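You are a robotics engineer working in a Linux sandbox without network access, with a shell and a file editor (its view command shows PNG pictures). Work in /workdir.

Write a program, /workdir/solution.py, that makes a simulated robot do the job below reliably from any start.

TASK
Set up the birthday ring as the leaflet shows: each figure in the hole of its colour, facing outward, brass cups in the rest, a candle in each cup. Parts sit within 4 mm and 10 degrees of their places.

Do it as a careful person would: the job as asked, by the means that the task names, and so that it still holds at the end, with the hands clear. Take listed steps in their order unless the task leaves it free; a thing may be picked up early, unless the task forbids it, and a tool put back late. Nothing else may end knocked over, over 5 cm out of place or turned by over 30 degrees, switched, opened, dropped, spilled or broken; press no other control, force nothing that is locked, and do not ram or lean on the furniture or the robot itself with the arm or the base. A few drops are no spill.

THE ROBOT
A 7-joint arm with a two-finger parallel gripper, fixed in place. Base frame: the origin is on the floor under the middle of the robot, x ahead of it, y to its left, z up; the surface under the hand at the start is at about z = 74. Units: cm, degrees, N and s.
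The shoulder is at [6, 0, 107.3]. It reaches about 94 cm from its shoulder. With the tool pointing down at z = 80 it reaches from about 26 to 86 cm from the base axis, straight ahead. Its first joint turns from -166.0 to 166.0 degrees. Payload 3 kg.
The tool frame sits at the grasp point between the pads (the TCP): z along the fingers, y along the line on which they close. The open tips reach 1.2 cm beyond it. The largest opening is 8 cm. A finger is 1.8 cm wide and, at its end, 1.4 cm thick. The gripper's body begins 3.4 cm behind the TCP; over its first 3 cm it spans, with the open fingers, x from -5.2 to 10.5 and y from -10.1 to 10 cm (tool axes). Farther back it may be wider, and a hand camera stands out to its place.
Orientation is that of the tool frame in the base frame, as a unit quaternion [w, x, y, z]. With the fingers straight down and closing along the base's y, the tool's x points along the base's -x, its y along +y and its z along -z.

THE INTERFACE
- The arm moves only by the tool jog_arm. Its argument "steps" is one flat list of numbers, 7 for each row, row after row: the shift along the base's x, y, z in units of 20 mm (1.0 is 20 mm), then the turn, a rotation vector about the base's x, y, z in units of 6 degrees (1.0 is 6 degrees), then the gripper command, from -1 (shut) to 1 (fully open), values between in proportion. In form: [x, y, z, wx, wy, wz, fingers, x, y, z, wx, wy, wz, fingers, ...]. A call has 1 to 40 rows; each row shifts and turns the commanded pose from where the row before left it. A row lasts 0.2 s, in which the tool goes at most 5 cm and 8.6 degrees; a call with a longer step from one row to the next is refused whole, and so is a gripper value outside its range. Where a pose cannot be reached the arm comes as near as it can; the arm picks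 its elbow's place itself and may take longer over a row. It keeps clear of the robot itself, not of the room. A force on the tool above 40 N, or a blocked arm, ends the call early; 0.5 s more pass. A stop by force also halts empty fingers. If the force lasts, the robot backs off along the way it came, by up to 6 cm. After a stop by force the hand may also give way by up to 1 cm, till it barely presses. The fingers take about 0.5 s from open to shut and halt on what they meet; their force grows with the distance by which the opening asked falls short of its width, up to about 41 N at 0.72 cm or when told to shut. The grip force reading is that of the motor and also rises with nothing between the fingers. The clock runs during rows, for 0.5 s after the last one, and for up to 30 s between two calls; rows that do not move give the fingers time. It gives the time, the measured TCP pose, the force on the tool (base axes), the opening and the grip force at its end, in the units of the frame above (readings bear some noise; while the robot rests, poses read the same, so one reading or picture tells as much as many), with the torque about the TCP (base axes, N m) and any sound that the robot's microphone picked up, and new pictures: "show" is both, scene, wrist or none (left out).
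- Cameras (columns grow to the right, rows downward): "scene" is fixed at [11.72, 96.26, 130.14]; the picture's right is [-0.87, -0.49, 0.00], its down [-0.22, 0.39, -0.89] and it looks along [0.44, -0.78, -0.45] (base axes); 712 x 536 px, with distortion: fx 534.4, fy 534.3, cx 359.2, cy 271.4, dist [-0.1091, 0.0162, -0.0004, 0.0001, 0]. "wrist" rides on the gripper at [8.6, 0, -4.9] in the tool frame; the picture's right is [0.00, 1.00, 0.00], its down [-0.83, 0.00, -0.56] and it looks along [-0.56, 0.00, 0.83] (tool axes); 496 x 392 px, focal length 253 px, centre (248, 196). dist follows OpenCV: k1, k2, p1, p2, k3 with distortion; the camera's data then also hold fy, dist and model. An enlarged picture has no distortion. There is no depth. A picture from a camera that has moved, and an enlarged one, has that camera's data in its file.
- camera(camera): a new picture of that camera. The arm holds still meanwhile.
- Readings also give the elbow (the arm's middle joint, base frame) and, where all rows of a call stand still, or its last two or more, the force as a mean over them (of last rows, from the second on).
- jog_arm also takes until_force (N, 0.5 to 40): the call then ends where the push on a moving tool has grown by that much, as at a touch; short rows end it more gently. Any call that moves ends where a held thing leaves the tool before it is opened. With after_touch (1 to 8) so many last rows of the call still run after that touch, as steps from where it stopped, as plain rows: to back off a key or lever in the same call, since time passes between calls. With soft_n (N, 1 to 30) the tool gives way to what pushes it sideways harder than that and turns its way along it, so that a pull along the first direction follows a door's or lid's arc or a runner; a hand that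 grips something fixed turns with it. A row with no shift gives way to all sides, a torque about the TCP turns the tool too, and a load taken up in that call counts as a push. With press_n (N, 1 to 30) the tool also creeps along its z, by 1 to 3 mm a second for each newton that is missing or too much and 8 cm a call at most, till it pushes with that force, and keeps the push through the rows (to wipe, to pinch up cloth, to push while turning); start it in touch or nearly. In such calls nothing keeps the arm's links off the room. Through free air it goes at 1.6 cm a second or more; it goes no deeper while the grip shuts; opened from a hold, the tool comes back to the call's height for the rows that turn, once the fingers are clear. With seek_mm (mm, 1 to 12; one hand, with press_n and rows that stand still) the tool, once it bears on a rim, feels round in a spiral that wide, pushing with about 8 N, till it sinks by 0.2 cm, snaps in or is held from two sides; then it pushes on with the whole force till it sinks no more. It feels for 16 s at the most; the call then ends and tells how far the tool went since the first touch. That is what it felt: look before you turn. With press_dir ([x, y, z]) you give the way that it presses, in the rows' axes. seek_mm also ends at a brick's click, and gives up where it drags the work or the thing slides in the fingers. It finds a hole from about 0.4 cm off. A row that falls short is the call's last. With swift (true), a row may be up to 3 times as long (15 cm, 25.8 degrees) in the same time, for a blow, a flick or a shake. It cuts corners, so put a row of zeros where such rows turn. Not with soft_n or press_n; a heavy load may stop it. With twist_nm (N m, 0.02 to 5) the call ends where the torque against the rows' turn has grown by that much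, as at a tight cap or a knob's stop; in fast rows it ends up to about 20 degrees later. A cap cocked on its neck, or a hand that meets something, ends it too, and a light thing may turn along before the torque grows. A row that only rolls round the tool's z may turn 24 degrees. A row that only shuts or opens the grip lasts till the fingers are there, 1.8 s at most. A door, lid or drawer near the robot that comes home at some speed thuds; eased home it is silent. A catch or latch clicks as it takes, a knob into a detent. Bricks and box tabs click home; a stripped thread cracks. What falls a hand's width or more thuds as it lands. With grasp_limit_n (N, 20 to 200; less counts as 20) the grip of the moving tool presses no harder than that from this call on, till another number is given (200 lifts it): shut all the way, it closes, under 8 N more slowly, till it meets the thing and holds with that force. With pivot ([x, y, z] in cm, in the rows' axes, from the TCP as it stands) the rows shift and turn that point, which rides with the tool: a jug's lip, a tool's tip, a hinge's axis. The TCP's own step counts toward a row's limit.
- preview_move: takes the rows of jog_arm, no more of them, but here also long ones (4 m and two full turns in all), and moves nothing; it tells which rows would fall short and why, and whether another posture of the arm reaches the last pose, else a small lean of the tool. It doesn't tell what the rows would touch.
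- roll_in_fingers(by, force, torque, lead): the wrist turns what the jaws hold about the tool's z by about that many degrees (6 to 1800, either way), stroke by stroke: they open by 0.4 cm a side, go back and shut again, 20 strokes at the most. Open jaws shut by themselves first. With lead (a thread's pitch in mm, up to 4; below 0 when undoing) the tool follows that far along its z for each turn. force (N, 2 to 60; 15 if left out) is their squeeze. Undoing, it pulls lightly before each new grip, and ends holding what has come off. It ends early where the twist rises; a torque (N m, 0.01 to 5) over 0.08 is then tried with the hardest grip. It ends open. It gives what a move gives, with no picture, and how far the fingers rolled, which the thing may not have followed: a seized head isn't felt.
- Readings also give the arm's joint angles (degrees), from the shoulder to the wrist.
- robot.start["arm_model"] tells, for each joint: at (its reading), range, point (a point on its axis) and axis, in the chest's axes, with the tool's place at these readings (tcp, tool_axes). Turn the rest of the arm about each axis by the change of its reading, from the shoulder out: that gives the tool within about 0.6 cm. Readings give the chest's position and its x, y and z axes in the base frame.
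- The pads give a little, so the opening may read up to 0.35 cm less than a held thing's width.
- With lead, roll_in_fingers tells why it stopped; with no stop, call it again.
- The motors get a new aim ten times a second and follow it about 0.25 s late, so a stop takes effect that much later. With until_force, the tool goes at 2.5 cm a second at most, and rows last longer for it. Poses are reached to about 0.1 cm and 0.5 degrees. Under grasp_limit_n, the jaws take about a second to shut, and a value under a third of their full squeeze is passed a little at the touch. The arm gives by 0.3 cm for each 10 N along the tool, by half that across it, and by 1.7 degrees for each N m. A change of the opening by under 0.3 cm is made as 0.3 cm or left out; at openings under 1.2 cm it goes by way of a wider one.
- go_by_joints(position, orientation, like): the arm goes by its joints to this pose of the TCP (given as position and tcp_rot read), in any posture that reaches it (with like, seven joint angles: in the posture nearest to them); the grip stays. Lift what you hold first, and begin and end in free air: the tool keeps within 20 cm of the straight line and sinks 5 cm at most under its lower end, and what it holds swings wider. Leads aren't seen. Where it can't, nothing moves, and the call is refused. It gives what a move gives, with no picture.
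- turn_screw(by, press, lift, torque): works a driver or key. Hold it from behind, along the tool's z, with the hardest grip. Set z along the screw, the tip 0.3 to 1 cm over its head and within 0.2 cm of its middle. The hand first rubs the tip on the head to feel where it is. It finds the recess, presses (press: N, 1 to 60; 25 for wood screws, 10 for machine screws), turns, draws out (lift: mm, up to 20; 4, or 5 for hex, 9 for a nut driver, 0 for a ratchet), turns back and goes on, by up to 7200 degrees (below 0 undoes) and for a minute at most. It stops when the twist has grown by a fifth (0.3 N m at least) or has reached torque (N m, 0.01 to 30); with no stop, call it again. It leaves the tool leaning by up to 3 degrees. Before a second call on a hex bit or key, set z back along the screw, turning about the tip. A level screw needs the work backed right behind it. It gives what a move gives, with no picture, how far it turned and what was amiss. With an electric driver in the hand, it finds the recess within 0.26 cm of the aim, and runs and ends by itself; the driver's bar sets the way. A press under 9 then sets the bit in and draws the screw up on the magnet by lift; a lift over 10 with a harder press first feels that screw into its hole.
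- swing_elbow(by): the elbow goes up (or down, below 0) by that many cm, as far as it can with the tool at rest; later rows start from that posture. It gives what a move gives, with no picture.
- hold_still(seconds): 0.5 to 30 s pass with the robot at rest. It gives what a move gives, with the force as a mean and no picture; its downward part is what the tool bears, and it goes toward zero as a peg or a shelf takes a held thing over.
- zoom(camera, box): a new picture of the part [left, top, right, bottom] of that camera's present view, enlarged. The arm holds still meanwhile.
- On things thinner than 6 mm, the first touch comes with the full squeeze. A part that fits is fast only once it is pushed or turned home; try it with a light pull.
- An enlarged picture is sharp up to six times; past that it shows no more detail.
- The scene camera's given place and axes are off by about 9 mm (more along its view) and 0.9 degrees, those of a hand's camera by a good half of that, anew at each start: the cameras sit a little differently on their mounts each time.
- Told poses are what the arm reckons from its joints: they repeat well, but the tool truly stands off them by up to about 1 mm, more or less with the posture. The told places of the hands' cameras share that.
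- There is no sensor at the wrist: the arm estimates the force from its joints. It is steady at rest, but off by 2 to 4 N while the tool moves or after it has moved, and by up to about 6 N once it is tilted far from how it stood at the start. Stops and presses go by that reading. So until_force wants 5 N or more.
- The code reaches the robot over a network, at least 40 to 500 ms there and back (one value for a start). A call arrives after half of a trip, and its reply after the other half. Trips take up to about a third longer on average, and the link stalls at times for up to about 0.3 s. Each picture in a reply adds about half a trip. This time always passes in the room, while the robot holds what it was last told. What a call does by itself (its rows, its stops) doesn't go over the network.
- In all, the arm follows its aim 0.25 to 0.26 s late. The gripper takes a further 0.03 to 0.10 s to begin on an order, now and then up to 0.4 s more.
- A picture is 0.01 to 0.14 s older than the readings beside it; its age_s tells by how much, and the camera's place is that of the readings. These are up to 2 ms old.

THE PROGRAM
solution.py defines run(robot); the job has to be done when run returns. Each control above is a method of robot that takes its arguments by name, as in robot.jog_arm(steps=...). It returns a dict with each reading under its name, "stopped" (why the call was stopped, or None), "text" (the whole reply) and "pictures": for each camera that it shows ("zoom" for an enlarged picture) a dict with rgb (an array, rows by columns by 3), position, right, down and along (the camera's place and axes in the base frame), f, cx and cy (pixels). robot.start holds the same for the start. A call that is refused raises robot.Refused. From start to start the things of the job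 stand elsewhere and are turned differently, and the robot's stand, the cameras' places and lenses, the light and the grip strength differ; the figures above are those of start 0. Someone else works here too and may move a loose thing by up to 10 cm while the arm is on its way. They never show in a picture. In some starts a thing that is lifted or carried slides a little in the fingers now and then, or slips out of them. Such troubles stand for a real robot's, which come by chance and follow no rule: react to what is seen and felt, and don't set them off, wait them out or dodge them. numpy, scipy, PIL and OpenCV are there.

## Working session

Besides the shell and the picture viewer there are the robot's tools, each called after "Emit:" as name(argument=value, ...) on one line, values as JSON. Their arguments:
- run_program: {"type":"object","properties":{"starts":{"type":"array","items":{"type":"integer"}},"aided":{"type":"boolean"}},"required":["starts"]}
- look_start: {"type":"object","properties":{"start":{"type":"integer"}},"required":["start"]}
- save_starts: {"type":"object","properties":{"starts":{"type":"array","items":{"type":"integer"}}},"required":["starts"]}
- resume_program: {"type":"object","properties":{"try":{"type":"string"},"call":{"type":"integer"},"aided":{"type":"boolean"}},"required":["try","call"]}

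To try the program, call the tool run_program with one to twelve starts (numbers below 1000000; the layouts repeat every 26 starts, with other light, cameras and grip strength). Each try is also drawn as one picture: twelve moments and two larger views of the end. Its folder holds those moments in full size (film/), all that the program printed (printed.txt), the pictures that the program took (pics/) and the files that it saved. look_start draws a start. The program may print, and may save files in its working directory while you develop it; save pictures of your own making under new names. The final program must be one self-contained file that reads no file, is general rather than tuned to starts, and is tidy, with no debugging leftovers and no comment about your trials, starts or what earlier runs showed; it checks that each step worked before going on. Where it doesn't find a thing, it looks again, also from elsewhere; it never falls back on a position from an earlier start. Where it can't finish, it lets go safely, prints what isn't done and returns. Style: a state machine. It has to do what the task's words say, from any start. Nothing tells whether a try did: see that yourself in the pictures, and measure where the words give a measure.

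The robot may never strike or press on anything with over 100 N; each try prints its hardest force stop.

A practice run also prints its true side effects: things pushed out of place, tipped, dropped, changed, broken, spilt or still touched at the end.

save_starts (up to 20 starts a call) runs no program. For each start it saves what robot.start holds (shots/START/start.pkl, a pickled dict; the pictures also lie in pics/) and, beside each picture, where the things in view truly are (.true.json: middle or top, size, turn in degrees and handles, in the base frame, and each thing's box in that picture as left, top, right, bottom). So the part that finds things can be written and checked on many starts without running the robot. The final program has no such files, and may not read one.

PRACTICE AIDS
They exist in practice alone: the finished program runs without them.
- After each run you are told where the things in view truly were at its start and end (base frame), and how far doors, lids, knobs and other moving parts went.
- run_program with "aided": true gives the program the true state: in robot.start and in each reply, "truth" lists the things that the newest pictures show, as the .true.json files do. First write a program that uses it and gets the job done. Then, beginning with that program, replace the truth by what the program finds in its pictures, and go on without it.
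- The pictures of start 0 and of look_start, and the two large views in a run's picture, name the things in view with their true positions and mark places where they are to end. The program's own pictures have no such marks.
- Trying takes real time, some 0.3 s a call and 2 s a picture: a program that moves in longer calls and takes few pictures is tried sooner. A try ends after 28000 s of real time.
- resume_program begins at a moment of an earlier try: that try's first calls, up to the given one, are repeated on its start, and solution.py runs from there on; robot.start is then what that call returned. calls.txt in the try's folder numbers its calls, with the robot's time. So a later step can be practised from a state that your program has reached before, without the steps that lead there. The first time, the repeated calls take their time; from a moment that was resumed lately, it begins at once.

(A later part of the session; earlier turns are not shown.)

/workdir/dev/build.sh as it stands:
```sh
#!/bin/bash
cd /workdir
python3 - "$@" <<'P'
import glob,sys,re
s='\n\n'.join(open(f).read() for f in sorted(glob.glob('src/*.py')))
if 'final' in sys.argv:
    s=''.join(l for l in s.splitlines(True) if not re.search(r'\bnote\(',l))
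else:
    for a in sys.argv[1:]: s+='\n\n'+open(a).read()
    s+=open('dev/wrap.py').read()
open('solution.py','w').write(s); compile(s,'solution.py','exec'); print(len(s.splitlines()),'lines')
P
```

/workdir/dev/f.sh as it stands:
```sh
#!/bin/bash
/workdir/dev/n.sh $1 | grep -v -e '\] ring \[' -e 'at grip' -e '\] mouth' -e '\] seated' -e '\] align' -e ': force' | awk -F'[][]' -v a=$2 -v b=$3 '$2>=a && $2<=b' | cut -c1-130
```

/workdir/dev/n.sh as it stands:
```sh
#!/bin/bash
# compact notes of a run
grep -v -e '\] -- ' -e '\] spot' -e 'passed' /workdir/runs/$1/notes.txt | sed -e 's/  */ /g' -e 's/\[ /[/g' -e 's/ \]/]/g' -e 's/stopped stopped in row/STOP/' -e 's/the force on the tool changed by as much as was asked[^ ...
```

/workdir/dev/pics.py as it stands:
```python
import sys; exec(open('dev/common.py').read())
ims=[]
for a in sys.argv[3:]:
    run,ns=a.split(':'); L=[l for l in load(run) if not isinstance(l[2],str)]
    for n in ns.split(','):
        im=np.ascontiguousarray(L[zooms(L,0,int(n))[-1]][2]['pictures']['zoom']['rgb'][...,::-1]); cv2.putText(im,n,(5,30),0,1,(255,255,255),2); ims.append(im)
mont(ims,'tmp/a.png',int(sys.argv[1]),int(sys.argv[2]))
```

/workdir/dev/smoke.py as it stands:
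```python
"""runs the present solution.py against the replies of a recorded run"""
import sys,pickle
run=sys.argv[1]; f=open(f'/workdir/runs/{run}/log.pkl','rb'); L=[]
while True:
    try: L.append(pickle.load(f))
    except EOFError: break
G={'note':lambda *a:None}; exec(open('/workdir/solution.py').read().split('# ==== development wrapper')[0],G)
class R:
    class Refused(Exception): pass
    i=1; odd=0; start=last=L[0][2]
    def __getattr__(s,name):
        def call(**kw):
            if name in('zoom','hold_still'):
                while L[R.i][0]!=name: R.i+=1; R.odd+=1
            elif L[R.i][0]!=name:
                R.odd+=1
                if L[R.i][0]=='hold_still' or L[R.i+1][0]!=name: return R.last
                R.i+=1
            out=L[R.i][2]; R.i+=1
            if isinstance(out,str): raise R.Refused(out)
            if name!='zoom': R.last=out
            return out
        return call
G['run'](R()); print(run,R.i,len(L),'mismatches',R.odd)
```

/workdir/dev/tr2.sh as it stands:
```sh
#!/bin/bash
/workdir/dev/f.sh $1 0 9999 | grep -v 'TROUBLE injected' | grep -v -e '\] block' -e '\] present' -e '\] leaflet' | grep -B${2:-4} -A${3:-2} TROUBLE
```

Emit:
run_program(starts=[331,402,405,409,414,417,420,424,429,433,436,439])

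```text
start 331: the program ran to its end; ended at 717 s after 395 calls; force stops 0; side effects: none; picture: runs/024_start331/film.png
truly, at the start (base frame, cm): birthday ring middle [65.7, 8.8, 75.0], turned -83.0 degrees; wooden number middle [73.8, 30.4, 77.9], turned 158.0 degrees; wooden tree middle [52.6, 55.1, 77.9], turned 170.0 degrees; wooden toadstool middle [46.9, 46.0, 77.2], turned -41.0 degrees; wooden heart middle [78.8, 45.8, 77.3], turned -44.0 degrees; wooden star middle [43.1, 28.2, 77.5], turned 23.0 degrees; brass cup middle [43.5, 16.0, 75.6], turned -109.0 degrees; beeswax candle middle [64.3, -9.3, 79.0], turned -90.0 degrees; brass cup middle [72.8, -12.2, 75.6], turned 160.0 degrees; beeswax candle middle [64.3, -15.1, 79.0], turned -90.0 degrees; brass cup middle [42.2, -0.8, 75.6], turned 45.0 degrees; beeswax candle middle [64.3, -20.9, 79.0], turned -90.0 degrees; brass cup middle [49.6, -24.8, 75.6], turned -38.0 degrees; beeswax candle middle [64.3, -26.7, 79.0], turned -90.0 degrees; figure block middle [60.5, 37.0, 75.0], turned -90.0 degrees
truly, at the end (base frame, cm): birthday ring middle [65.7, 8.8, 75.0], turned -83.0 degrees; wooden number middle [55.7, 8.1, 78.5], turned -84.0 degrees; wooden tree middle [75.4, 6.5, 78.5], turned 77.0 degrees; wooden toadstool middle [65.1, -1.3, 77.8], turned -3.0 degrees; wooden heart middle [62.8, 18.4, 77.9], turned 18.0 degrees; wooden star middle [74.6, 13.3, 78.1], turned -63.0 degrees; brass cup middle [71.7, 0.7, 76.2], turned -87.0 degrees; beeswax candle middle [58.8, 1.5, 80.8], turned -74.0 degrees; brass cup middle [58.8, 1.5, 76.2], turned 149.0 degrees; beeswax candle middle [71.7, 0.7, 80.8], turned -69.0 degrees; brass cup middle [69.7, 17.9, 76.2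], turned 35.0 degrees; beeswax candle middle [69.7, 17.9, 80.8], turned -54.0 degrees; brass cup middle [57.3, 14.2, 76.2], turned -162.0 degrees; beeswax candle middle [57.3, 14.2, 80.8], turned -63.0 degrees; leaflet middle [92.3, 17.0, 87.3], turned -90.0 degrees; candle block middle [60.5, -18.0, 75.0], turned -90.0 degrees
The ring is set up.

start 402: the program ran to its end; ended at 704 s after 434 calls; force stops 0; side effects: none; picture: runs/024_start402/film.png
truly, at the start (base frame, cm): birthday ring middle [66.6, 19.3, 75.0], turned -95.0 degrees; wooden number middle [70.9, 48.7, 74.9], turned -89.0 degrees; wooden tree middle [73.8, 58.2, 77.9], turned -142.0 degrees; wooden toadstool middle [74.0, 41.0, 77.2], turned -33.0 degrees; wooden heart middle [43.3, 25.8, 77.3], turned -174.0 degrees; wooden star middle [66.0, 62.3, 77.5], turned 68.0 degrees; brass cup middle [49.1, -12.6, 75.6], turned 174.0 degrees; beeswax candle middle [64.2, -1.5, 79.0], turned -90.0 degrees; brass cup middle [74.6, 1.7, 75.6], turned 158.0 degrees; beeswax candle middle [64.3, -7.3, 79.0], turned -90.0 degrees; brass cup middle [49.3, -5.1, 75.6], turned 97.0 degrees; beeswax candle middle [64.3, -13.1, 79.0], turned -90.0 degrees; brass cup middle [79.7, -5.6, 75.6], turned 26.0 degrees; beeswax candle middle [64.3, -18.9, 79.0], turned -90.0 degrees; figure block middle [58.7, 46.1, 75.0], turned -95.0 degrees
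truly, at the end (base frame, cm): birthday ring middle [66.6, 19.3, 75.0], turned -95.0 degrees; wooden number middle [56.7, 20.7, 78.5], turned -95.0 degrees; wooden tree middle [75.7, 15.0, 78.5], turned -115.0 degrees; wooden toadstool middle [64.0, 9.7, 77.8], turned 165.0 degrees; wooden heart middle [65.8, 29.2, 77.9], turned -176.0 degrees; wooden star middle [76.3, 21.9, 78.1], turned -76.0 degrees; brass cup middle [59.6, 26.4, 76.2], turned -110.0 degrees; beeswax candle middle [58.5, 13.6, 80.8], turned -70.0 degrees; brass cup middle [58.4, 13.6, 76.2], turned 148.0 degrees; beeswax candle middle [70.9, 10.1, 80.8], turned -80.0 degrees; brass cup middle [72.4, 27.4, 76.2], turned 91.0 degrees; beeswax candle middle [72.4, 27.5, 80.8], turned -50.0 degrees; brass cup middle [70.9, 10.2, 76.2], turned 96.0 degrees; beeswax candle middle [59.6, 26.5, 80.8], turned -44.0 degrees; leaflet middle [92.2, 23.4, 87.3], turned -91.0 degrees; candle block middle [60.5, -10.2, 75.0], turned -90.0 degrees
The ring is set up.

start 405: the program ran to its end; ended at 613 s after 389 calls; force stops 0; side effects: none; picture: runs/024_start405/film.png
truly, at the start (base frame, cm): birthday ring middle [69.3, 10.4, 75.0], turned -94.0 degrees; wooden number middle [77.7, 30.9, 77.9], turned 41.0 degrees; wooden tree middle [80.0, 39.9, 77.9], turned 19.0 degrees; wooden toadstool middle [46.7, 26.3, 77.2], turned 72.0 degrees; wooden heart middle [72.3, 51.7, 77.3], turned -158.0 degrees; wooden star middle [41.7, 37.3, 77.5], turned -106.0 degrees; brass cup middle [46.7, -34.0, 75.6], turned -100.0 degrees; beeswax candle middle [66.7, -8.2, 79.0], turned -89.0 degrees; brass cup middle [52.6, -13.4, 75.6], turned 77.0 degrees; beeswax candle middle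 [66.8, -14.0, 79.0], turned -89.0 degrees; brass cup middle [76.3, -32.5, 75.6], turned 133.0 degrees; beeswax candle middle [67.0, -19.8, 79.0], turned -89.0 degrees; brass cup middle [46.8, -22.7, 75.6], turned -136.0 degrees; beeswax candle middle [67.1, -25.6, 79.0], turned -89.0 degrees; figure block middle [60.5, 37.0, 75.0], turned -90.0 degrees
truly, at the end (base frame, cm): birthday ring middle [69.3, 10.4, 75.0], turned -94.0 degrees; wooden number middle [59.4, 11.6, 78.5], turned -94.0 degrees; wooden tree middle [78.4, 6.4, 78.5], turned 66.0 degrees; wooden toadstool middle [67.0, 0.7, 77.8], turned -14.0 degrees; wooden heart middle [68.3, 20.3, 77.9], turned 6.0 degrees; wooden star middle [79.0, 13.2, 78.1], turned -74.0 degrees; brass cup middle [62.1, 17.3, 76.2], turned 21.0 degrees; beeswax candle middle [61.2, 4.5, 80.8], turned -79.0 degrees; brass cup middle [61.2, 4.5, 76.2], turned 24.0 degrees; beeswax candle middle [73.7, 1.5, 80.8], turned -77.0 degrees; brass cup middle [74.9, 18.8, 76.2], turned 85.0 degrees; beeswax candle middle [74.9, 18.8, 80.8], turned -63.0 degrees; brass cup middle [73.7, 1.5, 76.2], turned -91.0 degrees; beeswax candle middle [62.1, 17.3, 80.8], turned -43.0 degrees; leaflet middle [95.4, 9.5, 87.3], turned -90.0 degrees; candle block middle [63.1, -17.0, 75.0], turned -89.0 degrees
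The ring is set up.

start 409: the program ran to its end; ended at 791 s after 436 calls; force stops 0; side effects: none; picture: runs/024_start409/film.png
truly, at the start (base frame, cm): birthday ring middle [65.7, 8.8, 75.0], turned -83.0 degrees; wooden number middle [73.8, 30.4, 77.9], turned 158.0 degrees; wooden tree middle [52.6, 55.2, 77.9], turned 170.0 degrees; wooden toadstool middle [46.9, 46.0, 77.2], turned -41.0 degrees; wooden heart middle [78.8, 45.9, 77.3], turned -44.0 degrees; wooden star middle [43.1, 28.2, 77.5], turned 23.0 degrees; brass cup middle [43.5, 16.0, 75.6], turned -109.0 degrees; beeswax candle middle [64.3, -9.3, 79.0], turned -90.0 degrees; brass cup middle [72.8, -12.2, 75.6], turned 161.0 degrees; beeswax candle middle [64.3, -15.1, 79.0], turned -90.0 degrees; brass cup middle [42.2, -0.8, 75.6], turned 45.0 degrees; beeswax candle middle [64.3, -20.9, 79.0], turned -90.0 degrees; brass cup middle [49.6, -24.8, 75.6], turned -38.0 degrees; beeswax candle middle [64.3, -26.7, 79.0], turned -90.0 degrees; figure block middle [60.5, 37.0, 75.0], turned -90.0 degrees
truly, at the end (base frame, cm): birthday ring middle [65.0, 8.4, 75.0], turned -85.0 degrees; wooden number middle [55.1, 8.1, 78.5], turned -87.0 degrees; wooden tree middle [74.7, 5.8, 78.5], turned 76.0 degrees; wooden toadstool middle [64.1, -1.5, 77.8], turned 175.0 degrees; wooden heart middle [62.5, 18.1, 77.9], turned -165.0 degrees; wooden star middle [74.1, 12.6, 78.1], turned -65.0 degrees; brass cup middle [70.7, 0.2, 76.2], turned -80.0 degrees; beeswax candle middle [57.9, 1.4, 80.8], turned -76.0 degrees; brass cup middle [57.9, 1.4, 76.2], turned 163.0 degrees; beeswax candle middle [70.7, 0.3, 80.8], turned -85.0 degrees; brass cup middle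 [69.3, 17.4, 76.2], turned 34.0 degrees; beeswax candle middle [69.2, 17.4, 80.8], turned -56.0 degrees; brass cup middle [56.8, 14.1, 76.2], turned -147.0 degrees; beeswax candle middle [56.9, 14.1, 80.8], turned -51.0 degrees; leaflet middle [92.3, 17.1, 87.3], turned -90.0 degrees; candle block middle [60.5, -18.0, 75.0], turned -90.0 degrees
check: the cup is not seen where it was let go
approach: the cup is not seen where it was
The ring is set up.

start 414: the program ran to its end; ended at 753 s after 472 calls; force stops 0; side effects: none; picture: runs/024_start414/film.png
truly, at the start (base frame, cm): birthday ring middle [64.2, 13.4, 75.0], turned -88.0 degrees; wooden number middle [63.6, 60.3, 77.9], turned 130.0 degrees; wooden tree middle [48.1, 56.3, 75.0], turned -134.0 degrees; wooden toadstool middle [49.5, 38.3, 77.2], turned 81.0 degrees; wooden heart middle [50.4, 31.0, 77.3], turned -9.0 degrees; wooden star middle [72.0, 47.8, 77.5], turned -39.0 degrees; brass cup middle [69.5, -3.9, 75.6], turned 20.0 degrees; beeswax candle middle [61.3, -3.9, 79.0], turned -87.0 degrees; brass cup middle [45.2, -27.2, 75.6], turned 178.0 degrees; beeswax candle middle [61.6, -9.7, 79.0], turned -87.0 degrees; brass cup middle [76.6, -9.6, 75.6], turned -40.0 degrees; beeswax candle middle [61.9, -15.5, 79.0], turned -87.0 degrees; brass cup middle [48.5, -14.0, 75.4], turned -143.0 degrees; beeswax candle middle [62.1, -21.3, 79.0], turned -87.0 degrees; candle block middle [57.9, -12.8, 75.0], turned -87.0 degrees
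truly, at the end (base frame, cm): birthday ring middle [64.2, 13.4, 75.0], turned -88.0 degrees; wooden number middle [54.1, 13.5, 78.5], turned -87.0 degrees; wooden tree middle [73.7, 10.3, 78.5], turned -108.0 degrees; wooden toadstool middle [62.9, 3.5, 77.8], turned 172.0 degrees; wooden heart middle [62.1, 23.1, 77.9], turned 12.0 degrees; wooden star middle [73.4, 17.2, 78.1], turned -68.0 degrees; brass cup middle [56.8, 6.7, 76.2], turned -1.0 degrees; beeswax candle middle [56.7, 6.7, 80.8], turned -75.0 degrees; brass cup middle [56.3, 19.5, 76.2], turned -159.0 degrees; beeswax candle middle [69.5, 5.0, 80.8], turned -70.0 degrees; brass cup middle [69.5, 4.9, 76.2], turned -84.0 degrees; beeswax candle middle [68.8, 22.3, 80.8], turned -65.0 degrees; brass cup middle [68.8, 22.3, 76.2], turned 150.0 degrees; beeswax candle middle [56.3, 19.5, 80.8], turned -50.0 degrees; leaflet middle [90.3, 22.0, 87.3], turned -90.0 degrees; candle block middle [57.9, -12.8, 75.0], turned -87.0 degrees
approach: the cup is not seen where it was
approach: the cup is not seen where it was
The ring is set up.

start 417: the program ran to its end; ended at 735 s after 400 calls; force stops 0; side effects: none; picture: runs/024_start417/film.png
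truly, at the start (base frame, cm): birthday ring middle [65.1, 8.2, 75.0], turned -93.0 degrees; wooden number middle [63.4, 53.9, 77.9], turned -160.0 degrees; wooden tree middle [42.7, 27.4, 77.9], turned -56.0 degrees; wooden toadstool middle [45.6, 47.5, 77.2], turned -23.0 degrees; wooden heart middle [74.7, 29.9, 77.3], turned 53.0 degrees; wooden star middle [83.4, 44.5, 77.5], turned 41.0 degrees; brass cup middle [46.9, -3.3, 75.6], turned 37.0 degrees; beeswax candle middle [64.3, -9.3, 79.0], turned -90.0 degrees; brass cup middle [72.4, -13.2, 75.6], turned -53.0 degrees; beeswax candle middle [64.3, -15.1, 79.0], turned -90.0 degrees; brass cup middle [46.1, -9.4, 75.6], turned 16.0 degrees; beeswax candle middle [64.3, -20.9, 79.0], turned -90.0 degrees; brass cup middle [72.2, -23.1, 75.6], turned -10.0 degrees; beeswax candle middle [64.3, -26.7, 79.0], turned -90.0 degrees; candle block middle [60.5, -18.0, 75.0], turned -90.0 degrees
truly, at the end (base frame, cm): birthday ring middle [65.1, 8.2, 75.0], turned -93.0 degrees; wooden number middle [55.1, 9.1, 78.5], turned -93.0 degrees; wooden tree middle [74.3, 4.3, 78.5], turned 67.0 degrees; wooden toadstool middle [62.9, -1.5, 77.8], turned 167.0 degrees; wooden heart middle [63.8, 18.1, 77.9], turned 7.0 degrees; wooden star middle [74.6, 11.2, 78.1], turned -72.0 degrees; brass cup middle [57.1, 2.2, 76.2], turned -62.0 degrees; beeswax candle middle [57.1, 2.1, 80.8], turned -84.0 degrees; brass cup middle [69.7, -0.7, 76.2], turned -40.0 degrees; beeswax candle middle [69.6, -0.7, 80.8], turned -78.0 degrees; brass cup middle [70.5, 16.5, 76.2], turned 19.0 degrees; beeswax candle middle [70.5, 16.5, 80.8], turned -64.0 degrees; brass cup middle [57.8, 14.9, 76.2], turned -142.0 degrees;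 beeswax candle middle [57.8, 14.9, 80.8], turned -42.0 degrees; leaflet middle [89.6, 3.9, 87.3], turned -89.0 degrees; candle block middle [60.5, -18.0, 75.0], turned -90.0 degrees
The ring is set up.

start 420: the program ran to its end; ended at 650 s after 399 calls; force stops 0; side effects: none; picture: runs/024_start420/film.png
truly, at the start (base frame, cm): birthday ring middle [65.1, 16.2, 75.0], turned -88.0 degrees; wooden number middle [43.8, 53.4, 77.9], turned 179.0 degrees; wooden tree middle [69.9, 45.1, 77.9], turned -168.0 degrees; wooden toadstool middle [66.2, 61.1, 77.2], turned -153.0 degrees; wooden heart middle [76.8, 34.6, 77.3], turned 111.0 degrees; wooden star middle [48.5, 40.9, 77.5], turned -25.0 degrees; brass cup middle [39.9, -22.6, 75.6], turned 116.0 degrees; beeswax candle middle [64.3, -4.3, 79.0], turned -90.0 degrees; brass cup middle [45.7, -19.5, 75.6], turned 167.0 degrees; beeswax candle middle [64.3, -10.1, 79.0], turned -90.0 degrees; brass cup middle [77.7, -15.5, 75.6], turned -46.0 degrees; beeswax candle middle [64.3, -15.9, 79.0], turned -90.0 degrees; brass cup middle [40.2, -7.2, 75.6], turned 24.0 degrees; beeswax candle middle [64.3, -21.7, 79.0], turned -90.0 degrees; figure block middle [61.8, 42.0, 75.0], turned -90.0 degrees
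truly, at the end (base frame, cm): birthday ring middle [65.0, 16.2, 75.0], turned -88.0 degrees; wooden number middle [55.0, 16.4, 78.5], turned -88.0 degrees; wooden tree middle [74.5, 13.1, 78.5], turned -109.0 degrees; wooden toadstool middle [63.6, 6.3, 77.8], turned 173.0 degrees; wooden heart middle [62.9, 26.1, 77.9], turned -168.0 degrees; wooden star middle [74.3, 20.0, 78.1], turned -68.0 degrees; brass cup middle [57.2, 22.4, 76.2], turned 17.0 degrees; beeswax candle middle [57.6, 9.6, 80.8], turned -78.0 degrees; brass cup middle [69.8, 25.0, 76.2], turned 170.0 degrees; beeswax candle middle [70.3, 7.7, 80.8], turned -74.0 degrees; brass cup middle [70.3, 7.7, 76.2], turned 16.0 degrees; beeswax candle middle [69.8, 25.0, 80.8], turned -59.0 degrees; brass cup middle [57.6, 9.6, 76.2], turned -11.0 degrees; beeswax candle middle [57.2, 22.4, 80.8], turned -53.0 degrees; leaflet middle [92.3, 23.3, 87.3], turned -96.0 degrees; candle block middle [60.5, -13.0, 75.0], turned -90.0 degrees
The ring is set up.

start 424: the program ran to its end; ended at 669 s after 391 calls; force stops 0; side effects: none; picture: runs/024_start424/film.png
truly, at the start (base frame, cm): birthday ring middle [68.6, 19.5, 75.0], turned -1.0 degrees; wooden number middle [74.4, 44.8, 77.9], turned 89.0 degrees; wooden tree middle [46.2, 25.1, 77.9], turned 22.0 degrees; wooden toadstool middle [50.6, 60.4, 77.2], turned -42.0 degrees; wooden heart middle [38.7, 38.2, 77.3], turned -151.0 degrees; wooden star middle [65.8, 60.8, 77.5], turned -163.0 degrees; brass cup middle [55.7, -27.0, 75.6], turned -45.0 degrees; beeswax candle middle [64.3, 0.7, 79.0], turned -90.0 degrees; brass cup middle [48.0, 0.5, 75.6], turned -101.0 degrees; beeswax candle middle [64.3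, -5.1, 79.0], turned -90.0 degrees; brass cup middle [70.8, -20.9, 75.6], turned 137.0 degrees; beeswax candle middle [64.3, -10.9, 79.0], turned -90.0 degrees; brass cup middle [75.7, 0.3, 75.6], turned -131.0 degrees; beeswax candle middle [64.3, -16.7, 79.0], turned -90.0 degrees; figure block middle [60.5, 47.0, 75.0], turned -90.0 degrees
truly, at the end (base frame, cm): birthday ring middle [68.6, 19.5, 75.0], turned -1.0 degrees; wooden number middle [68.0, 9.6, 78.5], turned -1.0 degrees; wooden tree middle [72.1, 28.9, 78.5], turned -21.0 degrees; wooden toadstool middle [78.5, 17.7, 77.8], turned -102.0 degrees; wooden heart middle [58.7, 18.0, 77.9], turned 99.0 degrees; wooden star middle [65.3, 29.0, 78.1], turned 19.0 degrees; brass cup middle [62.1, 11.9, 76.2], turned 81.0 degrees; beeswax candle middle [74.9, 11.8, 80.8], turned -80.0 degrees; brass cup middle [77.3, 24.4, 76.2], turned -41.0 degrees; beeswax candle middle [77.3, 24.4, 80.8], turned -60.0 degrees; brass cup middle [60.0, 24.7, 76.2], turned -178.0 degrees; beeswax candle middle [60.0, 24.7, 80.8], turned -60.0 degrees; brass cup middle [74.9, 11.8, 76.2], turned 133.0 degrees; beeswax candle middle [62.1, 11.9, 80.8], turned -55.0 degrees; leaflet middle [94.5, 15.9, 87.3], turned -92.0 degrees; candle block middle [60.5, -8.0, 75.0], turned -90.0 degrees
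The ring is set up.

start 429: the program ran to its end; ended at 860 s after 493 calls; force stops 0; side effects: none; picture: runs/024_start429/film.png
truly, at the start (base frame, cm): birthday ring middle [67.4, -10.5, 75.0], turned -101.0 degrees; wooden number middle [44.6, 18.6, 77.9], turned 155.0 degrees; wooden tree middle [37.3, 1.0, 77.9], turned 34.0 degrees; wooden toadstool middle [76.2, 29.2, 77.2], turned 33.0 degrees; wooden heart middle [72.7, 19.1, 75.0], turned 102.0 degrees; wooden star middle [47.9, 27.8, 77.5], turned 50.0 degrees; brass cup middle [47.9, -24.9, 75.6], turned -33.0 degrees; beeswax candle middle [64.3, -29.3, 79.0], turned -90.0 degrees; brass cup middle [74.2, -33.2, 75.6], turned 27.0 degrees; beeswax candle middle [64.3, -35.1, 79.0], turned -90.0 degrees; brass cup middle [77.3, -45.1, 75.6], turned -66.0 degrees; beeswax candle middle [64.3, -40.9, 79.0], turned -90.0 degrees; brass cup middle [46.8, -32.9, 75.6], turned 55.0 degrees; beeswax candle middle [64.3, -46.7, 79.0], turned -90.0 degrees; figure block middle [60.5, 17.0, 75.0], turned -90.0 degrees
truly, at the end (base frame, cm): birthday ring middle [67.5, -10.7, 75.0], turned -101.0 degrees; wooden number middle [57.7, -8.3, 78.5], turned -101.0 degrees; wooden tree middle [76.0, -15.8, 78.5], turned 59.0 degrees; wooden toadstool middle [63.9, -20.0, 77.8], turned -20.0 degrees; wooden heart middle [67.6, -0.7, 77.9], turned 179.0 degrees; wooden star middle [77.3, -9.1, 78.1], turned 99.0 degrees; brass cup middle [70.7, -20.1, 76.2], turned 30.0 degrees; beeswax candle middle [61.2, -2.9, 80.8], turned -66.0 degrees; brass cup middle [58.8, -15.5, 76.2], turned 99.0 degrees; beeswax candle middle [58.8, -15.5, 80.8], turned -79.0 degrees; brass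 cup middle [61.2, -2.9, 76.2], turned -87.0 degrees; beeswax candle middle [70.7, -20.2, 80.8], turned -71.0 degrees; brass cup middle [74.0, -3.2, 76.2], turned 44.0 degrees; beeswax candle middle [74.0, -3.2, 80.8], turned -56.0 degrees; leaflet middle [95.4, -10.5, 87.3], turned -90.0 degrees; candle block middle [60.5, -38.0, 75.0], turned -90.0 degrees
carry: stopped in row 4: the held thing left the tool
plan: the hand cannot get at the candle
The ring is set up.

start 433: the program ran to its end; ended at 801 s after 395 calls; force stops 0; side effects: none; picture: runs/024_start433/film.png
truly, at the start (base frame, cm): birthday ring middle [56.5, 4.5, 75.0], turned -94.0 degrees; wooden number middle [77.2, 29.6, 77.9], turned 123.0 degrees; wooden tree middle [62.8, 48.0, 77.9], turned 73.0 degrees; wooden toadstool middle [74.8, 18.1, 77.2], turned 96.0 degrees; wooden heart middle [49.1, 35.8, 75.0], turned -97.0 degrees; wooden star middle [40.2, 25.3, 77.5], turned 144.0 degrees; brass cup middle [79.2, -40.3, 75.6], turned -63.0 degrees; beeswax candle middle [63.9, -13.0, 79.0], turned -89.0 degrees; brass cup middle [75.9, -0.3, 75.6], turned -170.0 degrees; beeswax candle middle [64.1, -18.8, 79.0], turned -89.0 degrees; brass cup middle [72.4, -22.1, 75.6], turned 29.0 degrees; beeswax candle middle [64.2, -24.6, 79.0], turned -89.0 degrees; brass cup middle [45.3, -30.5, 75.6], turned -131.0 degrees; beeswax candle middle [64.3, -30.4, 79.0], turned -89.0 degrees; candle block middle [60.3, -21.8, 75.0], turned -89.0 degrees
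truly, at the end (base frame, cm): birthday ring middle [56.5, 4.5, 75.0], turned -94.0 degrees; wooden number middle [46.6, 5.6, 78.5], turned -95.0 degrees; wooden tree middle [65.7, 0.4, 78.5], turned 66.0 degrees; wooden toadstool middle [54.1, -5.3, 77.8], turned 167.0 degrees; wooden heart middle [55.4, 14.4, 77.9], turned -173.0 degrees; wooden star middle [66.2, 7.3, 78.1], turned 106.0 degrees; brass cup middle [49.3, 11.3, 76.2], turned -121.0 degrees; beeswax candle middle [48.4, -1.4, 80.8], turned -82.0 degrees; brass cup middle [48.4, -1.4, 76.2], turned -30.0 degrees; beeswax candle middle [60.9, -4.5, 80.8], turned -77.0 degrees; brass cup middle [60.9, -4.5, 76.2], turned -94.0 degrees; beeswax candle middle [62.0, 12.8, 80.8], turned -48.0 degrees; brass cup middle [62.0, 12.8, 76.2], turned -30.0 degrees; beeswax candle middle [49.3, 11.3, 80.8], turned -28.0 degrees; candle block middle [60.3, -21.8, 75.0], turned -89.0 degrees; leaflet middle [90.9, 4.8, 87.3], turned -90.0 degrees
The ring is set up.

start 436: the program ran to its end; ended at 653 s after 410 calls; force stops 0; side effects: none; picture: runs/024_start436/film.png
truly, at the start (base frame, cm): birthday ring middle [49.1, 61.7, 75.0], turned -48.0 degrees; wooden number middle [5.1, 84.0, 77.9], turned -37.0 degrees; wooden tree middle [30.0, 81.9, 77.9], turned -46.0 degrees; wooden toadstool middle [20.8, 56.7, 77.2], turned -54.0 degrees; wooden heart middle [41.8, 81.1, 77.3], turned 58.0 degrees; wooden star middle [9.7, 68.6, 75.0], turned -48.0 degrees; brass cup middle [53.7, 32.1, 75.6], turned 162.0 degrees; beeswax candle middle [59.1, 46.0, 79.0], turned -45.0 degrees; brass cup middle [46.5, 24.3, 75.6], turned 84.0 degrees; beeswax candle middle [63.2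, 41.9, 79.0], turned -45.0 degrees; brass cup middle [37.0, 46.1, 75.6], turned -15.0 degrees; beeswax candle middle [67.3, 37.8, 79.0], turned -45.0 degrees; brass cup middle [74.2, 26.5, 75.6], turned -55.0 degrees; beeswax candle middle [71.4, 33.7, 79.0], turned -45.0 degrees; candle block middle [62.6, 37.1, 75.0], turned -45.0 degrees
truly, at the end (base frame, cm): birthday ring middle [49.1, 61.7, 75.0], turned -48.0 degrees; wooden number middle [41.4, 55.4, 78.5], turned -48.0 degrees; wooden tree middle [58.4, 65.4, 78.5], turned -68.0 degrees; wooden toadstool middle [54.3, 53.2, 77.8], turned -149.0 degrees; wooden heart middle [41.3, 67.9, 77.9], turned 52.0 degrees; wooden star middle [53.8, 70.5, 78.1], turned -28.0 degrees; brass cup middle [58.6, 58.5, 76.2], turned 173.0 degrees; beeswax candle middle [47.7, 51.8, 80.8], turned -38.0 degrees; brass cup middle [47.1, 71.4, 76.2], turned 6.0 degrees; beeswax candle middle [58.6, 58.5, 80.8], turned -33.0 degrees; brass cup middle [47.7, 51.8, 76.2], turned -24.0 degrees; beeswax candle middle [47.1, 71.4, 80.8], turned -78.0 degrees; brass cup middle [39.1, 61.4, 76.2], turned 51.0 degrees; beeswax candle middle [39.1, 61.3, 80.8], turned -14.0 degrees; leaflet middle [70.9, 75.7, 87.3], turned -46.0 degrees; candle block middle [62.6, 37.1, 75.0], turned -45.0 degrees
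The ring is set up.

start 439: the program ran to its end; ended at 672 s after 391 calls; force stops 0; side effects: none; picture: runs/024_start439/film.png
truly, at the start (base frame, cm): birthday ring middle [67.5, 21.6, 75.0], turned -179.0 degrees; wooden number middle [78.7, 42.6, 77.9], turned 98.0 degrees; wooden tree middle [57.5, 38.9, 77.9], turned -7.0 degrees; wooden toadstool middle [60.3, 66.5, 77.2], turned 50.0 degrees; wooden heart middle [68.8, 64.8, 77.3], turned 19.0 degrees; wooden star middle [41.8, 47.4, 77.5], turned 107.0 degrees; brass cup middle [79.3, -8.8, 75.6], turned -75.0 degrees; beeswax candle middle [70.3, -1.4, 79.0], turned -82.0 degrees; brass cup middle [44.6, -8.9, 75.6], turned -161.0 degrees; beeswax candle middle [71.0, -7.1, 79.0], turned -82.0 degrees; brass cup middle [77.0, 4.3, 75.6], turned -138.0 degrees; beeswax candle middle [71.8, -12.9, 79.0], turned -82.0 degrees; brass cup middle [50.2, -2.9, 75.6], turned -50.0 degrees; beeswax candle middle [72.5, -18.6, 79.0], turned -82.0 degrees
truly, at the end (base frame, cm): birthday ring middle [67.5, 21.6, 75.0], turned -179.0 degrees; wooden number middle [67.9, 31.6, 78.5], turned -179.0 degrees; wooden tree middle [64.2, 12.2, 78.5], turned -19.0 degrees; wooden toadstool middle [57.6, 23.2, 77.8], turned -100.0 degrees; wooden heart middle [77.3, 23.5, 77.9], turned -80.0 degrees; wooden star middle [71.0, 12.3, 78.1], turned 21.0 degrees; brass cup middle [76.3, 16.7, 76.2], turned -178.0 degrees; beeswax candle middle [61.0, 29.2, 80.8], turned -57.0 degrees; brass cup middle [73.8, 29.4, 76.2], turned -36.0 degrees; beeswax candle middle [58.9, 16.5, 80.8], turned -67.0 degrees; brass cup middle [61.0, 29.2, 76.2], turned 21.0 degrees; beeswax candle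 middle [76.3, 16.7, 80.8], turned -52.0 degrees; brass cup middle [58.9, 16.5, 76.2], turned -124.0 degrees; beeswax candle middle [73.8, 29.4, 80.8], turned -32.0 degrees; leaflet middle [95.5, 15.8, 87.3], turned -84.0 degrees; figure block middle [65.5, 47.0, 75.0], turned -90.0 degrees
The ring is set up.
```

```bash
cd /workdir && dev/n.sh 024_start409 | grep -v '\] seated' | grep -B17 -A5 -m1 TROUBLE | cut -c1-110; echo ==; dev/tr2.sh 024_start409 2 1 | tail -4; echo == 414; dev/tr2.sh 024_start414 2 2; echo == 429; dev/tr2.sh 024_start429 4 5
```

```text
[200] mouth [1.1]
[201] at grip [0.09 -0.01 -0.02 -0.07 0.33 0.13]
[202] width 1.73 1.8
[203] goal True [58.72 1.58 74.76] 0.0 0.34
[210] hold 0.87 [-0.03 0. 0.02 -0.19 -0.26 0.]
[210] ring [0.98] [0.03 -0.01 -0.01 -0. -0. 0.08]
[210] align [0.11 -0.01 -2.41 0.54 -0.21 -0.1]
[213] hold 0.89 [0.01 0. -0.01 -0.12 0.11 0.]
[213] ring [0.99 nan] [0.01 0. -0.02 0. -0. 0.11]
[213] align [0.04 0.05 -0.06 0.22 0.03 -0.]
[214] STOP 5: force [59.02, 1.55, 79.13] [1.1, 1.5, -0.8] 1.7
[214] insert [0.07 0.03 1.27 0.21 -0.31 0.]
[215] STOP 5: force [58.95, 1.51, 79.05] [0.3, 0.8, -1.0] 1.7
[215] press soft [0. -0.01 1.19 0.22 -0.2 0.]
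[216] press seek [-1. -0.11 -0.06 -0.05 -0.52 0.24]
[221] ring [0.2] [-0. -0.18 -0.03 0. -0. -1.78]
[221] check 0.28 [0.12 1.36]
[221] TROUBLE the cup is not seen where it was let go
[233] ring anew 0.71 [-0.73 -0.38 0.02 0. -0. -1.97]
[233] found cup 1.03 [57.84 1.35 76.29] 0.46 -45.34 False
[233] mouth [0.48 0.57 0.82]
[233] plan cup [43.41 16.04 75.69] 0.22 [1.8 4.5 0. 1.] tilt 10.07 10.0 True
[239] pre 0.0 [0. 0. 0. 0. 0. 0.]
==
[233] plan cup [43.41 16.04 75.69] 0.22 [1.8 4.5 0. 1.] tilt 10.07 10.0 True
[239] pre 0.0 [0. 0. 0. 0. 0. 0.]
[239] TROUBLE the cup is not seen where it was
[250] found cup 0.98 [50.46 19.67 75.61] 0.32 -0.0 False
== 414
[231] plan cup [76.47 -9.64 75.79] 127.59 [1.8 4.5 0.55 1.] tilt 7.59 120.0 False
[239] pre 0.45 [0.28 -0.1 -0.09 3.47 0.26 4.51]
[239] TROUBLE the cup is not seen where it was
[251] ring anew 0.69 [-0.12 -0.16 -0. 0. 0. -0.25]
[251] found cup 0.84 [76.49 -9.72 75.48] 0.2 -0.0 False
--
[320] plan cup [45.2 -27.31 75.58] 134.06 [3.29 6. 4. 1.] tilt 24.06 110.0 False
[327] pre 0.56 [-0.1 0.01 -0.01 4.02 -1.63 4.48]
[327] TROUBLE the cup is not seen where it was
[339] found cup 0.84 [45.19 -27.23 75.48] 0.07 -0.0 False
[339] plan cup [45.21 -27.25 75.4] 0.27 [1.8 4.5 0. 1.] tilt 0.27 0.0 True
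== 429
[108] pre 0.99 [-0.01 -0.03 -0.02 -0.21 0.1 0.03]
[110] width 4.42 4.48
[111] goal False [54.59 37.81 75.54] 97.83 1.65
[112] STOP 4: the held thing left the tool; the commanded pose is now the measured one [74.36, 19.42, 83.1] [-1.4, 0.2, -1.3] 0.0
[112] TROUBLE stopped in row 4: the held thing left the tool
[123] gone toadstool [76.14 29.12 77.26] 0.0
[123] found heart 0.96 [74.93 25.24 75.12] 98.0 71.01 False
[123] found toadstool 0.99 [74.21 33.98 75.09] 98.57 144.88 False
[123] plan heart [74.93 25.24 75.12] 98.0 [4.76 7.5 2.05 1.] tilt 13.0 85.0 False
[128] pre 0.96 [0.1 0. -0.08 -0.14 -0.22 -0.1]
--
[439] hold 0.98 [0.01 -0.03 0.06 -0.06 1.01 -0.]
[442] hold 0.96 [0.02 0. 0.01 -0.02 0.67 -0.]
[443] insert [0.06 -0.03 -0.18 -0.34 -0.05 -0.17]
[447] check 0.95 [0.15 1.06]
[447] TROUBLE the hand cannot get at the candle
[459] found candle 0.98 [64.23 -29.31 79.09] 0.27 0.0 False
[459] plan candle [64.23 -29.31 79.09] 0.27 [1.2 4. 0. 1.] tilt 0.27 0.0 True
[464] pre 0.96 [0.03 -0.05 -0.05 0.01 -0.25 -0.]
[466] width 1.09 1.2
[467] goal True [61.12 -2.95 76.45] 0.01 0.42
```

```bash
cd /workdir && dev/n.sh 024_start429 | grep -e 'found candle' -e calibration; dev/n.sh 024_start414 | grep -e 'found cup' -e calibration; dev/n.sh 024_start409 | grep calibration; for s in 016 017 020 023 024; do echo $s inserts $(cat runs/${s}_*/notes.txt | grep -c '\] insert') soft $(cat runs/${s}_*/notes.txt | grep -c 'press.*soft') seek $(cat runs/${s}_*/notes.txt | grep -c 'press.*seek'); done; for r in runs/024*; do dev/n.sh ${r#runs/} | grep -e 'press' | sed "s/^/${r#runs/024_start} /" | cut -d' ' -f1-7 | tr '\n' ';'; done
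```

```text
[19] calibration 5 [0.13 -0.19 1.09 -0.34 0.37 0.42 67.37 -10.58 76.13 168.82] 0.47 1.66
[52] found candle 0.98 [64.26 -46.7 79.03] 0.15 0.0 False
[52] found candle 0.96 [64.23 -35.1 79.04] 0.04 0.0 False
[52] found candle 0.96 [66.4 -32.45 74.69] 90.0 -180.0 False
[52] found candle 0.95 [64.24 -40.9 79.06] 0.09 0.0 False
[459] found candle 0.98 [64.23 -29.31 79.09] 0.27 0.0 False
[24] calibration 6 [0.05 0.01 0.55 0.13 -0.86 -0.5 64.14 13.32 76.09 -177.45] 1.1 3.69
[57] found cup 0.74 [69.45 -3.93 75.58] 0.56 -0.0 False
[57] found cup 0.84 [45.2 -27.31 75.57] 134.03 118.16 True
[57] found cup 0.73 [76.47 -9.65 75.81] 127.59 73.05 True
[57] found cup 0.73 [48.48 -14.11 75.47] 69.96 -75.24 True
[251] found cup 0.84 [76.49 -9.72 75.48] 0.2 -0.0 False
[339] found cup 0.84 [45.19 -27.23 75.48] 0.07 -0.0 False
[30] calibration 6 [0.34 -0.23 -0.37 -0.53 0.1 -0.39 65.57 8.8 76.14 -173.45] 0.41 1.49
016 inserts 132 soft 20 seek 2
017 inserts 160 soft 18 seek 0
020 inserts 53 soft 9 seek 1
023 inserts 65 soft 5 seek 1
024 inserts 156 soft 22 seek 2
331 [198] press soft [-0.02 -0.01 -0.07;331 [255] press soft [0.02 0.02 0.03;402 [292] press soft [0.03 -0.01 -0.03;402 [319] press soft [-0.01 -0.02 -0.06;405 [72] press soft [-0.01 -0.04 -0.11;405 [175] press soft [0.03 0.01 -0.03;409 [108] press soft [0.03 0.03 -0.09;409 [137] press soft [0.02 0.06 -0.11;409 [215] press soft [0. -0.01 1.19;409 [216] press seek [-1. -0.11 -0.06;409 [270] press soft [0.01 -0.03 -0.05;414 [316] press soft [-0.05 0.03 -0.05;417 [234] press soft [-0.02 -0.01 -0.04;417 [261] press soft [0.02 -0.01 -0.03;420 [102] press soft [0.02 0.02 -0.07;420 [157] press soft [0.04 -0.01 0.06;420 [209] press soft [0.02 0.03 -0.04;424 [150] press soft [0.12 0.02 -0.06;429 [291] press soft [-0. -0.03 1.19;429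 [292] press seek [0.04 -0.09 -0.12;429 [318] press soft [0.02 0. -0.05;429 [370] press soft [0. -0.01 -0.01;433 [70] press soft [0. -0.02 -0.02;439 [200] press soft [0.07 0.02 -0.04;
```

```bash
cd /workdir && sed -n '72,80p;123,239p' src/30_fit.py; dev/n.sh 024_start429 | grep -e '\] block' | head -3; cat dev/t_upd.py; python3 dev/pics.py 4 330 024_start414:$(grep zoom runs/024_start414/calls.txt | awk '$1>24 && $1<=57 {printf "%s,",$1}')239
```

```text
def rating(shape, pose, views, things):
    """A pose together with its support."""
    return np.nan_to_num(support(shape, pose, views, things)), pose


def best_first(scored):
    return sorted(scored, key=lambda entry: -entry[0])


def resting_turns(shape):
    """The ways in which a part rests on a level surface, from the best (upright) to the worst."""
    if shape is CUP:
        tilts = (0, 64.4, 117.6)
    elif shape is CANDLE:
        tilts = (0, 90)
    else:
        flat = 90 + np.degrees(np.arctan2(0.65, shape.height - FOOT[-1][1]))
        tilts = (0, flat, -flat) if shape is NUMBER else (0, flat)
    return [turn(X, tilt) for tilt in tilts]


def odd_turns(shape):
    """Ways in which a part may lean on something or lie on its edge."""
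    if shape.round:
        return [turn(X, tilt) for tilt in (20, 45, 70, 90, 110, 145)]
    return [turn(X, tilt) for tilt in (-115, -70, 70, 115)] + [turn(Y, tilt) for tilt in (-120, -70, 70, 120, 180)]


def settled(shape, orientation, level):
    """The pose in which a shape, so turned, touches the level with its middle over the origin."""
    middle = apply(orientation, shape.middle)
    return shift([-middle[0], -middle[1], level - apply(orientation, shape.cloud)[:, 2].min()]) @ orientation


def guesses(shape, view, world, families):
    """For each unexplained patch of a shape's colour, the stances that cover it best, with scores."""
    unexplained = ~cv2.dilate(view.silhouette(world.parts), disc(2))
    mask = cv2.morphologyEx(np.uint8(view.tint(shape.colour) > 0.5) & unexplained, cv2.MORPH_OPEN, np.ones((3, 3)))
    mask = cv2.morphologyEx(mask, cv2.MORPH_CLOSE, np.ones((3, 3)))
    _, labels, boxes, centres = cv2.connectedComponentsWithStats(mask)
    for label in range(1, len(boxes)):
        place = view.on_level(centres[label], families[0][0][2, 3] + 1.5)
        scale = view.depth(place) / view.focal
        if not (2 < boxes[label, 4] * scale ** 2 < 70 and world.on_table(place, 6)):
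            continue
        zoom = 6 * scale
        pad = int(9 * shape.radius)
        corner = boxes[label, :2] - pad / zoom
        patch = cv2.warpAffine(np.float32(labels == label), np.c_[np.eye(2), -corner] * zoom,
                               tuple(int(side * zoom) + 2 * pad + 1 for side in boxes[label, 2:4]))

        def match(stance):
            height = apply(stance, shape.middle)[2]
            pose = shift(view.on_level(centres[label], height) * [1, 1, 0]) @ stance
            stencil = shape.draw(np.zeros((2 * pad + 1,) * 2, np.uint8),
                                 lambda points: (view.project(apply(pose, points)) - centres[label]) * zoom + pad)
            halo = cv2.dilate(stencil, np.ones((7, 7)))
            _, score, _, spot = cv2.minMaxLoc(cv2.matchTemplate(patch, np.float32(2 * stencil) - halo, cv2.TM_CCORR))
            pixel = corner + (np.array(spot) + pad) / zoom
            return score / stencil.sum(), shift(view.on_level(pixel, height) * [1, 1, 0]) @ stance

        ranked = [best_first(map(match, stances))[:1 if shape.round else 2] for stances in families]
        yield from ranked[0] + best_first(itertools.chain(*ranked[1:]))[:4]


def polished(shape, rated, views, things):
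    """A rated pose, improved by fitting from places scattered round it."""
    for change in np.random.default_rng(0).normal(size=(40, 6)) * [0.2, 0.2, 0.2, 6, 6, 6]:
        start = nudged(rated[1] @ shift(shape.middle), change) @ shift(-shape.middle)
        pose = fit(shape, start, views, things, FREE / 4, 0.2)
        rated = best_first([rated, rating(shape, pose, views, things)])[0]
    return rated


def at_right_level(shape, rated, views, world):
    """A rated pose or, if that is more likely, the same on top of a block or the ring."""
    score, pose = rated
    middle = apply(pose, shape.middle)
    height = middle[2] + world.ring.pose[2, 3] - apply(pose, shape.cloud)[:, 2].min()
    to_beat = score - 0.15 if lean(pose) > 40 and world.in_block(middle) else score + 0.04
    starts = [shift(view.on_level(view.project(middle), height) - middle) @ pose
              for view in views if to_beat < 1 and view.frames(view.project(middle))]
    higher = best_first(rating(shape, fit(shape, start, views, world.things), views, world.things) for start in starts)
    if higher and higher[0][0] > to_beat: note('level', shape.name, score, higher[0][0])
    return higher[0] if higher and higher[0][0] > to_beat else rated


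def search(shape, views, world, odd):
    """Looks for the missing parts of a shape. Adds the sure ones to the world and returns doubtful poses."""
    things, families = world.things, []
    for orientation in resting_turns(shape) + odd_turns(shape) * odd:
        upright = abs(orientation[2, 2]) > 0.999
        level = world.table + (1 if odd else BLOCK_FLOOR * (shape is CANDLE and upright))
        full = 360 if not upright or shape is NUMBER else 1 if shape.round else 180
        families.append([settled(shape, turn(Z, yaw) @ orientation, level) for yaw in range(0, full, 18)])
    tried, results = [], []
    for hole in (hole for kind, hole in world.open_steps() if kind is shape):
        seats = [world.seat(shape, hole) @ turn(Z, yaw) for yaw in range(0, 1 if shape.round else 360, 12)]
        _, pose = best_first(rating(shape, seat, views, things) for seat in seats)[0]
        score, pose = rating(shape, fit(shape, pose, views, things, SEATED, 0.2), views, things)
        results.append((score + 0.05, pose))
    starts = best_first(guess for view in views for guess in guesses(shape, view, world, families))
    for score, pose in [(1, pose) for pose in world.leads[shape]] + starts:
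        middle = apply(pose, shape.middle)
        alike = sum(norm(apply(other, shape.middle) - middle) < 2.5 and other[:3, 2] @ pose[:3, 2] > 0.9
                    for other in tried)
        if score > 0.3 and alike < (3 if shape.round else 6) and len(tried) < 70 and world.has_room(shape, pose):
            tried.append(pose)
            for _ in range(1 + odd):
                pose = fit(shape, pose, views, things, FREE if odd else RESTING, 1.4 if odd else 0.8)
            results.append(rating(shape, pose, views, things))
    doubtful = []
    for score, pose in best_first(results):
        if world.missing(shape) and score > 0.35 and world.has_room(shape, pose) and not world.in_ring(shape, pose):
            if odd and score < 0.85 and len(doubtful) < 3:
                score, pose = polished(shape, (score, pose), views, things)
            elif not odd and score > 0.6:
                score, pose = at_right_level(shape, (score, pose), views, world)
            if score > 0.72:
                note('found', shape.name, score, apply(pose, shape.middle), lean(pose), heading(pose[:3, 0]), odd)
                world.parts.append(Thing(shape, right_way_round(pose, views, things) if shape is CUP else pose))
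            else:
                if len(doubtful) < 3: note('  passed', shape.name, score, apply(pose, shape.middle), lean(pose))
                doubtful.append(pose)
    return doubtful

[52] block [67.62 -76.83] [16.5 7.5] -0.0
[52] block [61.12 16.67] [21.5 13.5] 90.0
[52] block [60.37 -38.08] [22. 12.] 90.0
"""re-runs the update of a state: run:n"""
exec(open('dev/common.py').read())
def note(*a):
    if a[0] not in ('seated',): print('  ',*[round(float(x),2) if isinstance(x,(float,np.floating)) else x for x in a])
for arg in sys.argv[1:]:
    run,n=arg.split(':'); n=int(n); L=log(run); S=states(run)
    k=max(i for i,s in enumerate(S) if s['n']<n and s['what'] in('look_around','survey','seek','review')); s=S[k]
    I=zooms(L,s['n']+1,S[k+1]['n']); vs=[View(*rawview(L,i,s)) for i in I]; w=mkworld(s); t=time.time()
    print(arg,s['what'],I)
    if s['what']=='survey': w.chart(vs)
    w.update(vs); print('   %.0f s'%(time.time()-t))
    for t in truths([L[i] for i in I]):
        if 'block' not in t['name'] and any(k in t['name'] for k in SH):
            e=min((norm(p.middle-t['centre']),abs(lean(p.pose)-t['tilt'])) for p in w.parts)
            if e[0]>0.4 or e[1]>5: print('   MISS',t['name'],t['centre'],t['tilt'],np.array(e))
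```

View /workdir/tmp/a.png

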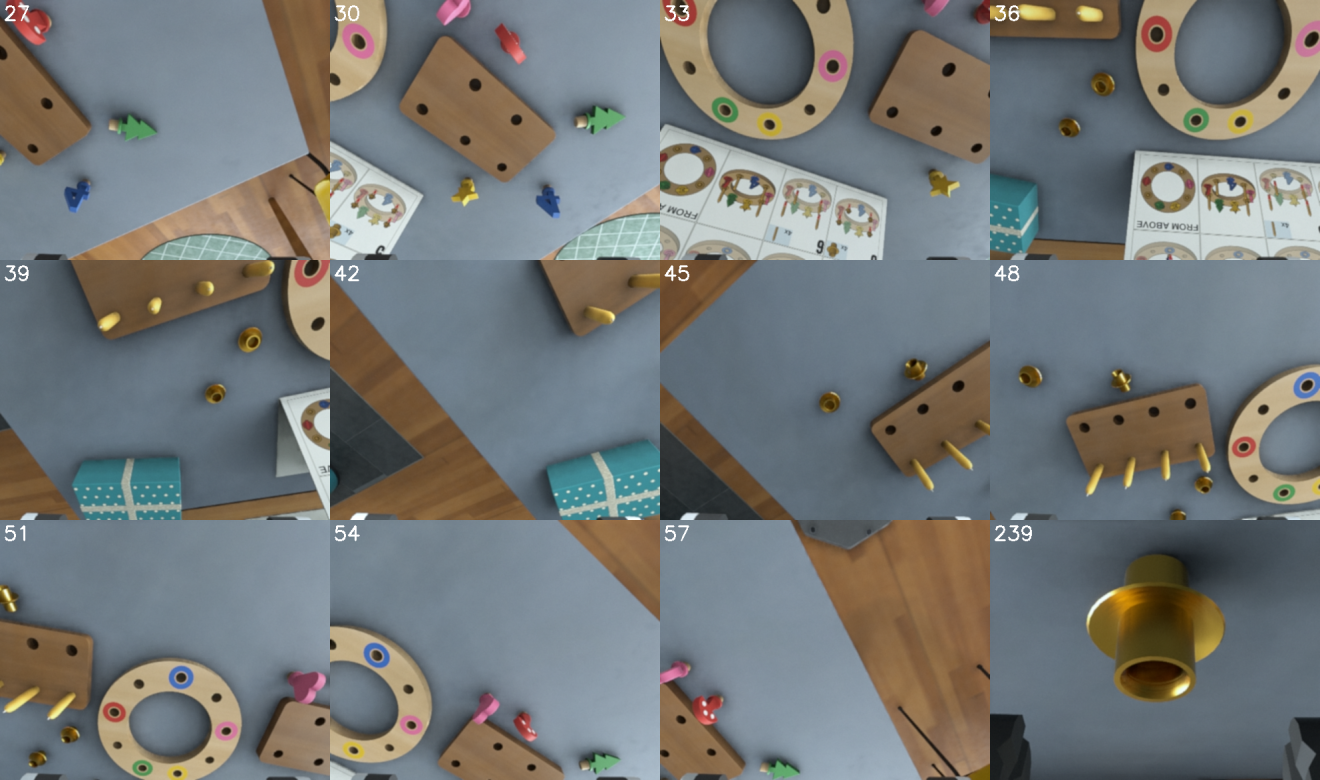

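```bash
cd /workdir && dev/build.sh final && awk 'length>120' solution.py | wc -l && grep -n -i -E 'truth|note\(|open\(.*["'"'"']|pickle|trial|debug' solution.py; python3 -m pyflakes solution.py 2>&1 | head; python3 dev/smoke.py 024_start331 2>&1 | tail -5 | cut -c1-200; cp solution.py final_025.py; cat dev/judge.py
```

```text
1701 lines
0
python3.13: No module named pyflakes
The ring is set up.
024_start331 396 396 mismatches 0
"""reads lines: start ringx ringy ringyaw | number x y z yaw | tree.. | toadstool | heart | star | cups x y z *4 | candles x y z *4"""
import sys,re,numpy as np
H=dict(number=0,toadstool=2,tree=4,star=5,heart=7); ZZ=dict(number=78.5,tree=78.5,toadstool=77.8,heart=77.9,star=78.1,cup=76.2,candle=80.8)
for line in sys.stdin:
    if not line.strip(): continue
    g=[[float(v) for v in p.split()] for p in line.split('|')]
    st,rx,ry,yaw=g[0]; hole=lambda k:np.array([rx,ry])+10*np.array([np.cos(np.radians(yaw-90+40*k)),np.sin(np.radians(yaw-90+40*k))])
    ds,As=[],[]
    for name,(x,y,z,t) in zip(['number','tree','toadstool','heart','star'],g[1:6]):
        p=hole(H[name])-(0.49*np.array([np.cos(np.radians(yaw)),np.sin(np.radians(yaw))]) if name=='number' else 0); per=360 if name=='number' else 180
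        ds.append(np.linalg.norm([x-p[0],y-p[1],z-ZZ[name]])); As.append(abs((t-yaw-40*H[name]+per/2)%per-per/2))
    for name,v in (('cup',g[6]),('candle',g[7])):
        v=np.reshape(v,(4,3))
        for k in (1,3,6,8): ds.append(np.linalg.norm(v-[*hole(k),ZZ[name]],axis=1).min())
    print(int(st),'worst %.1f mm, %.0f deg'%(10*max(ds),max(As)),'OK' if max(ds)<0.4 and max(As)<10 else 'FAIL')
```

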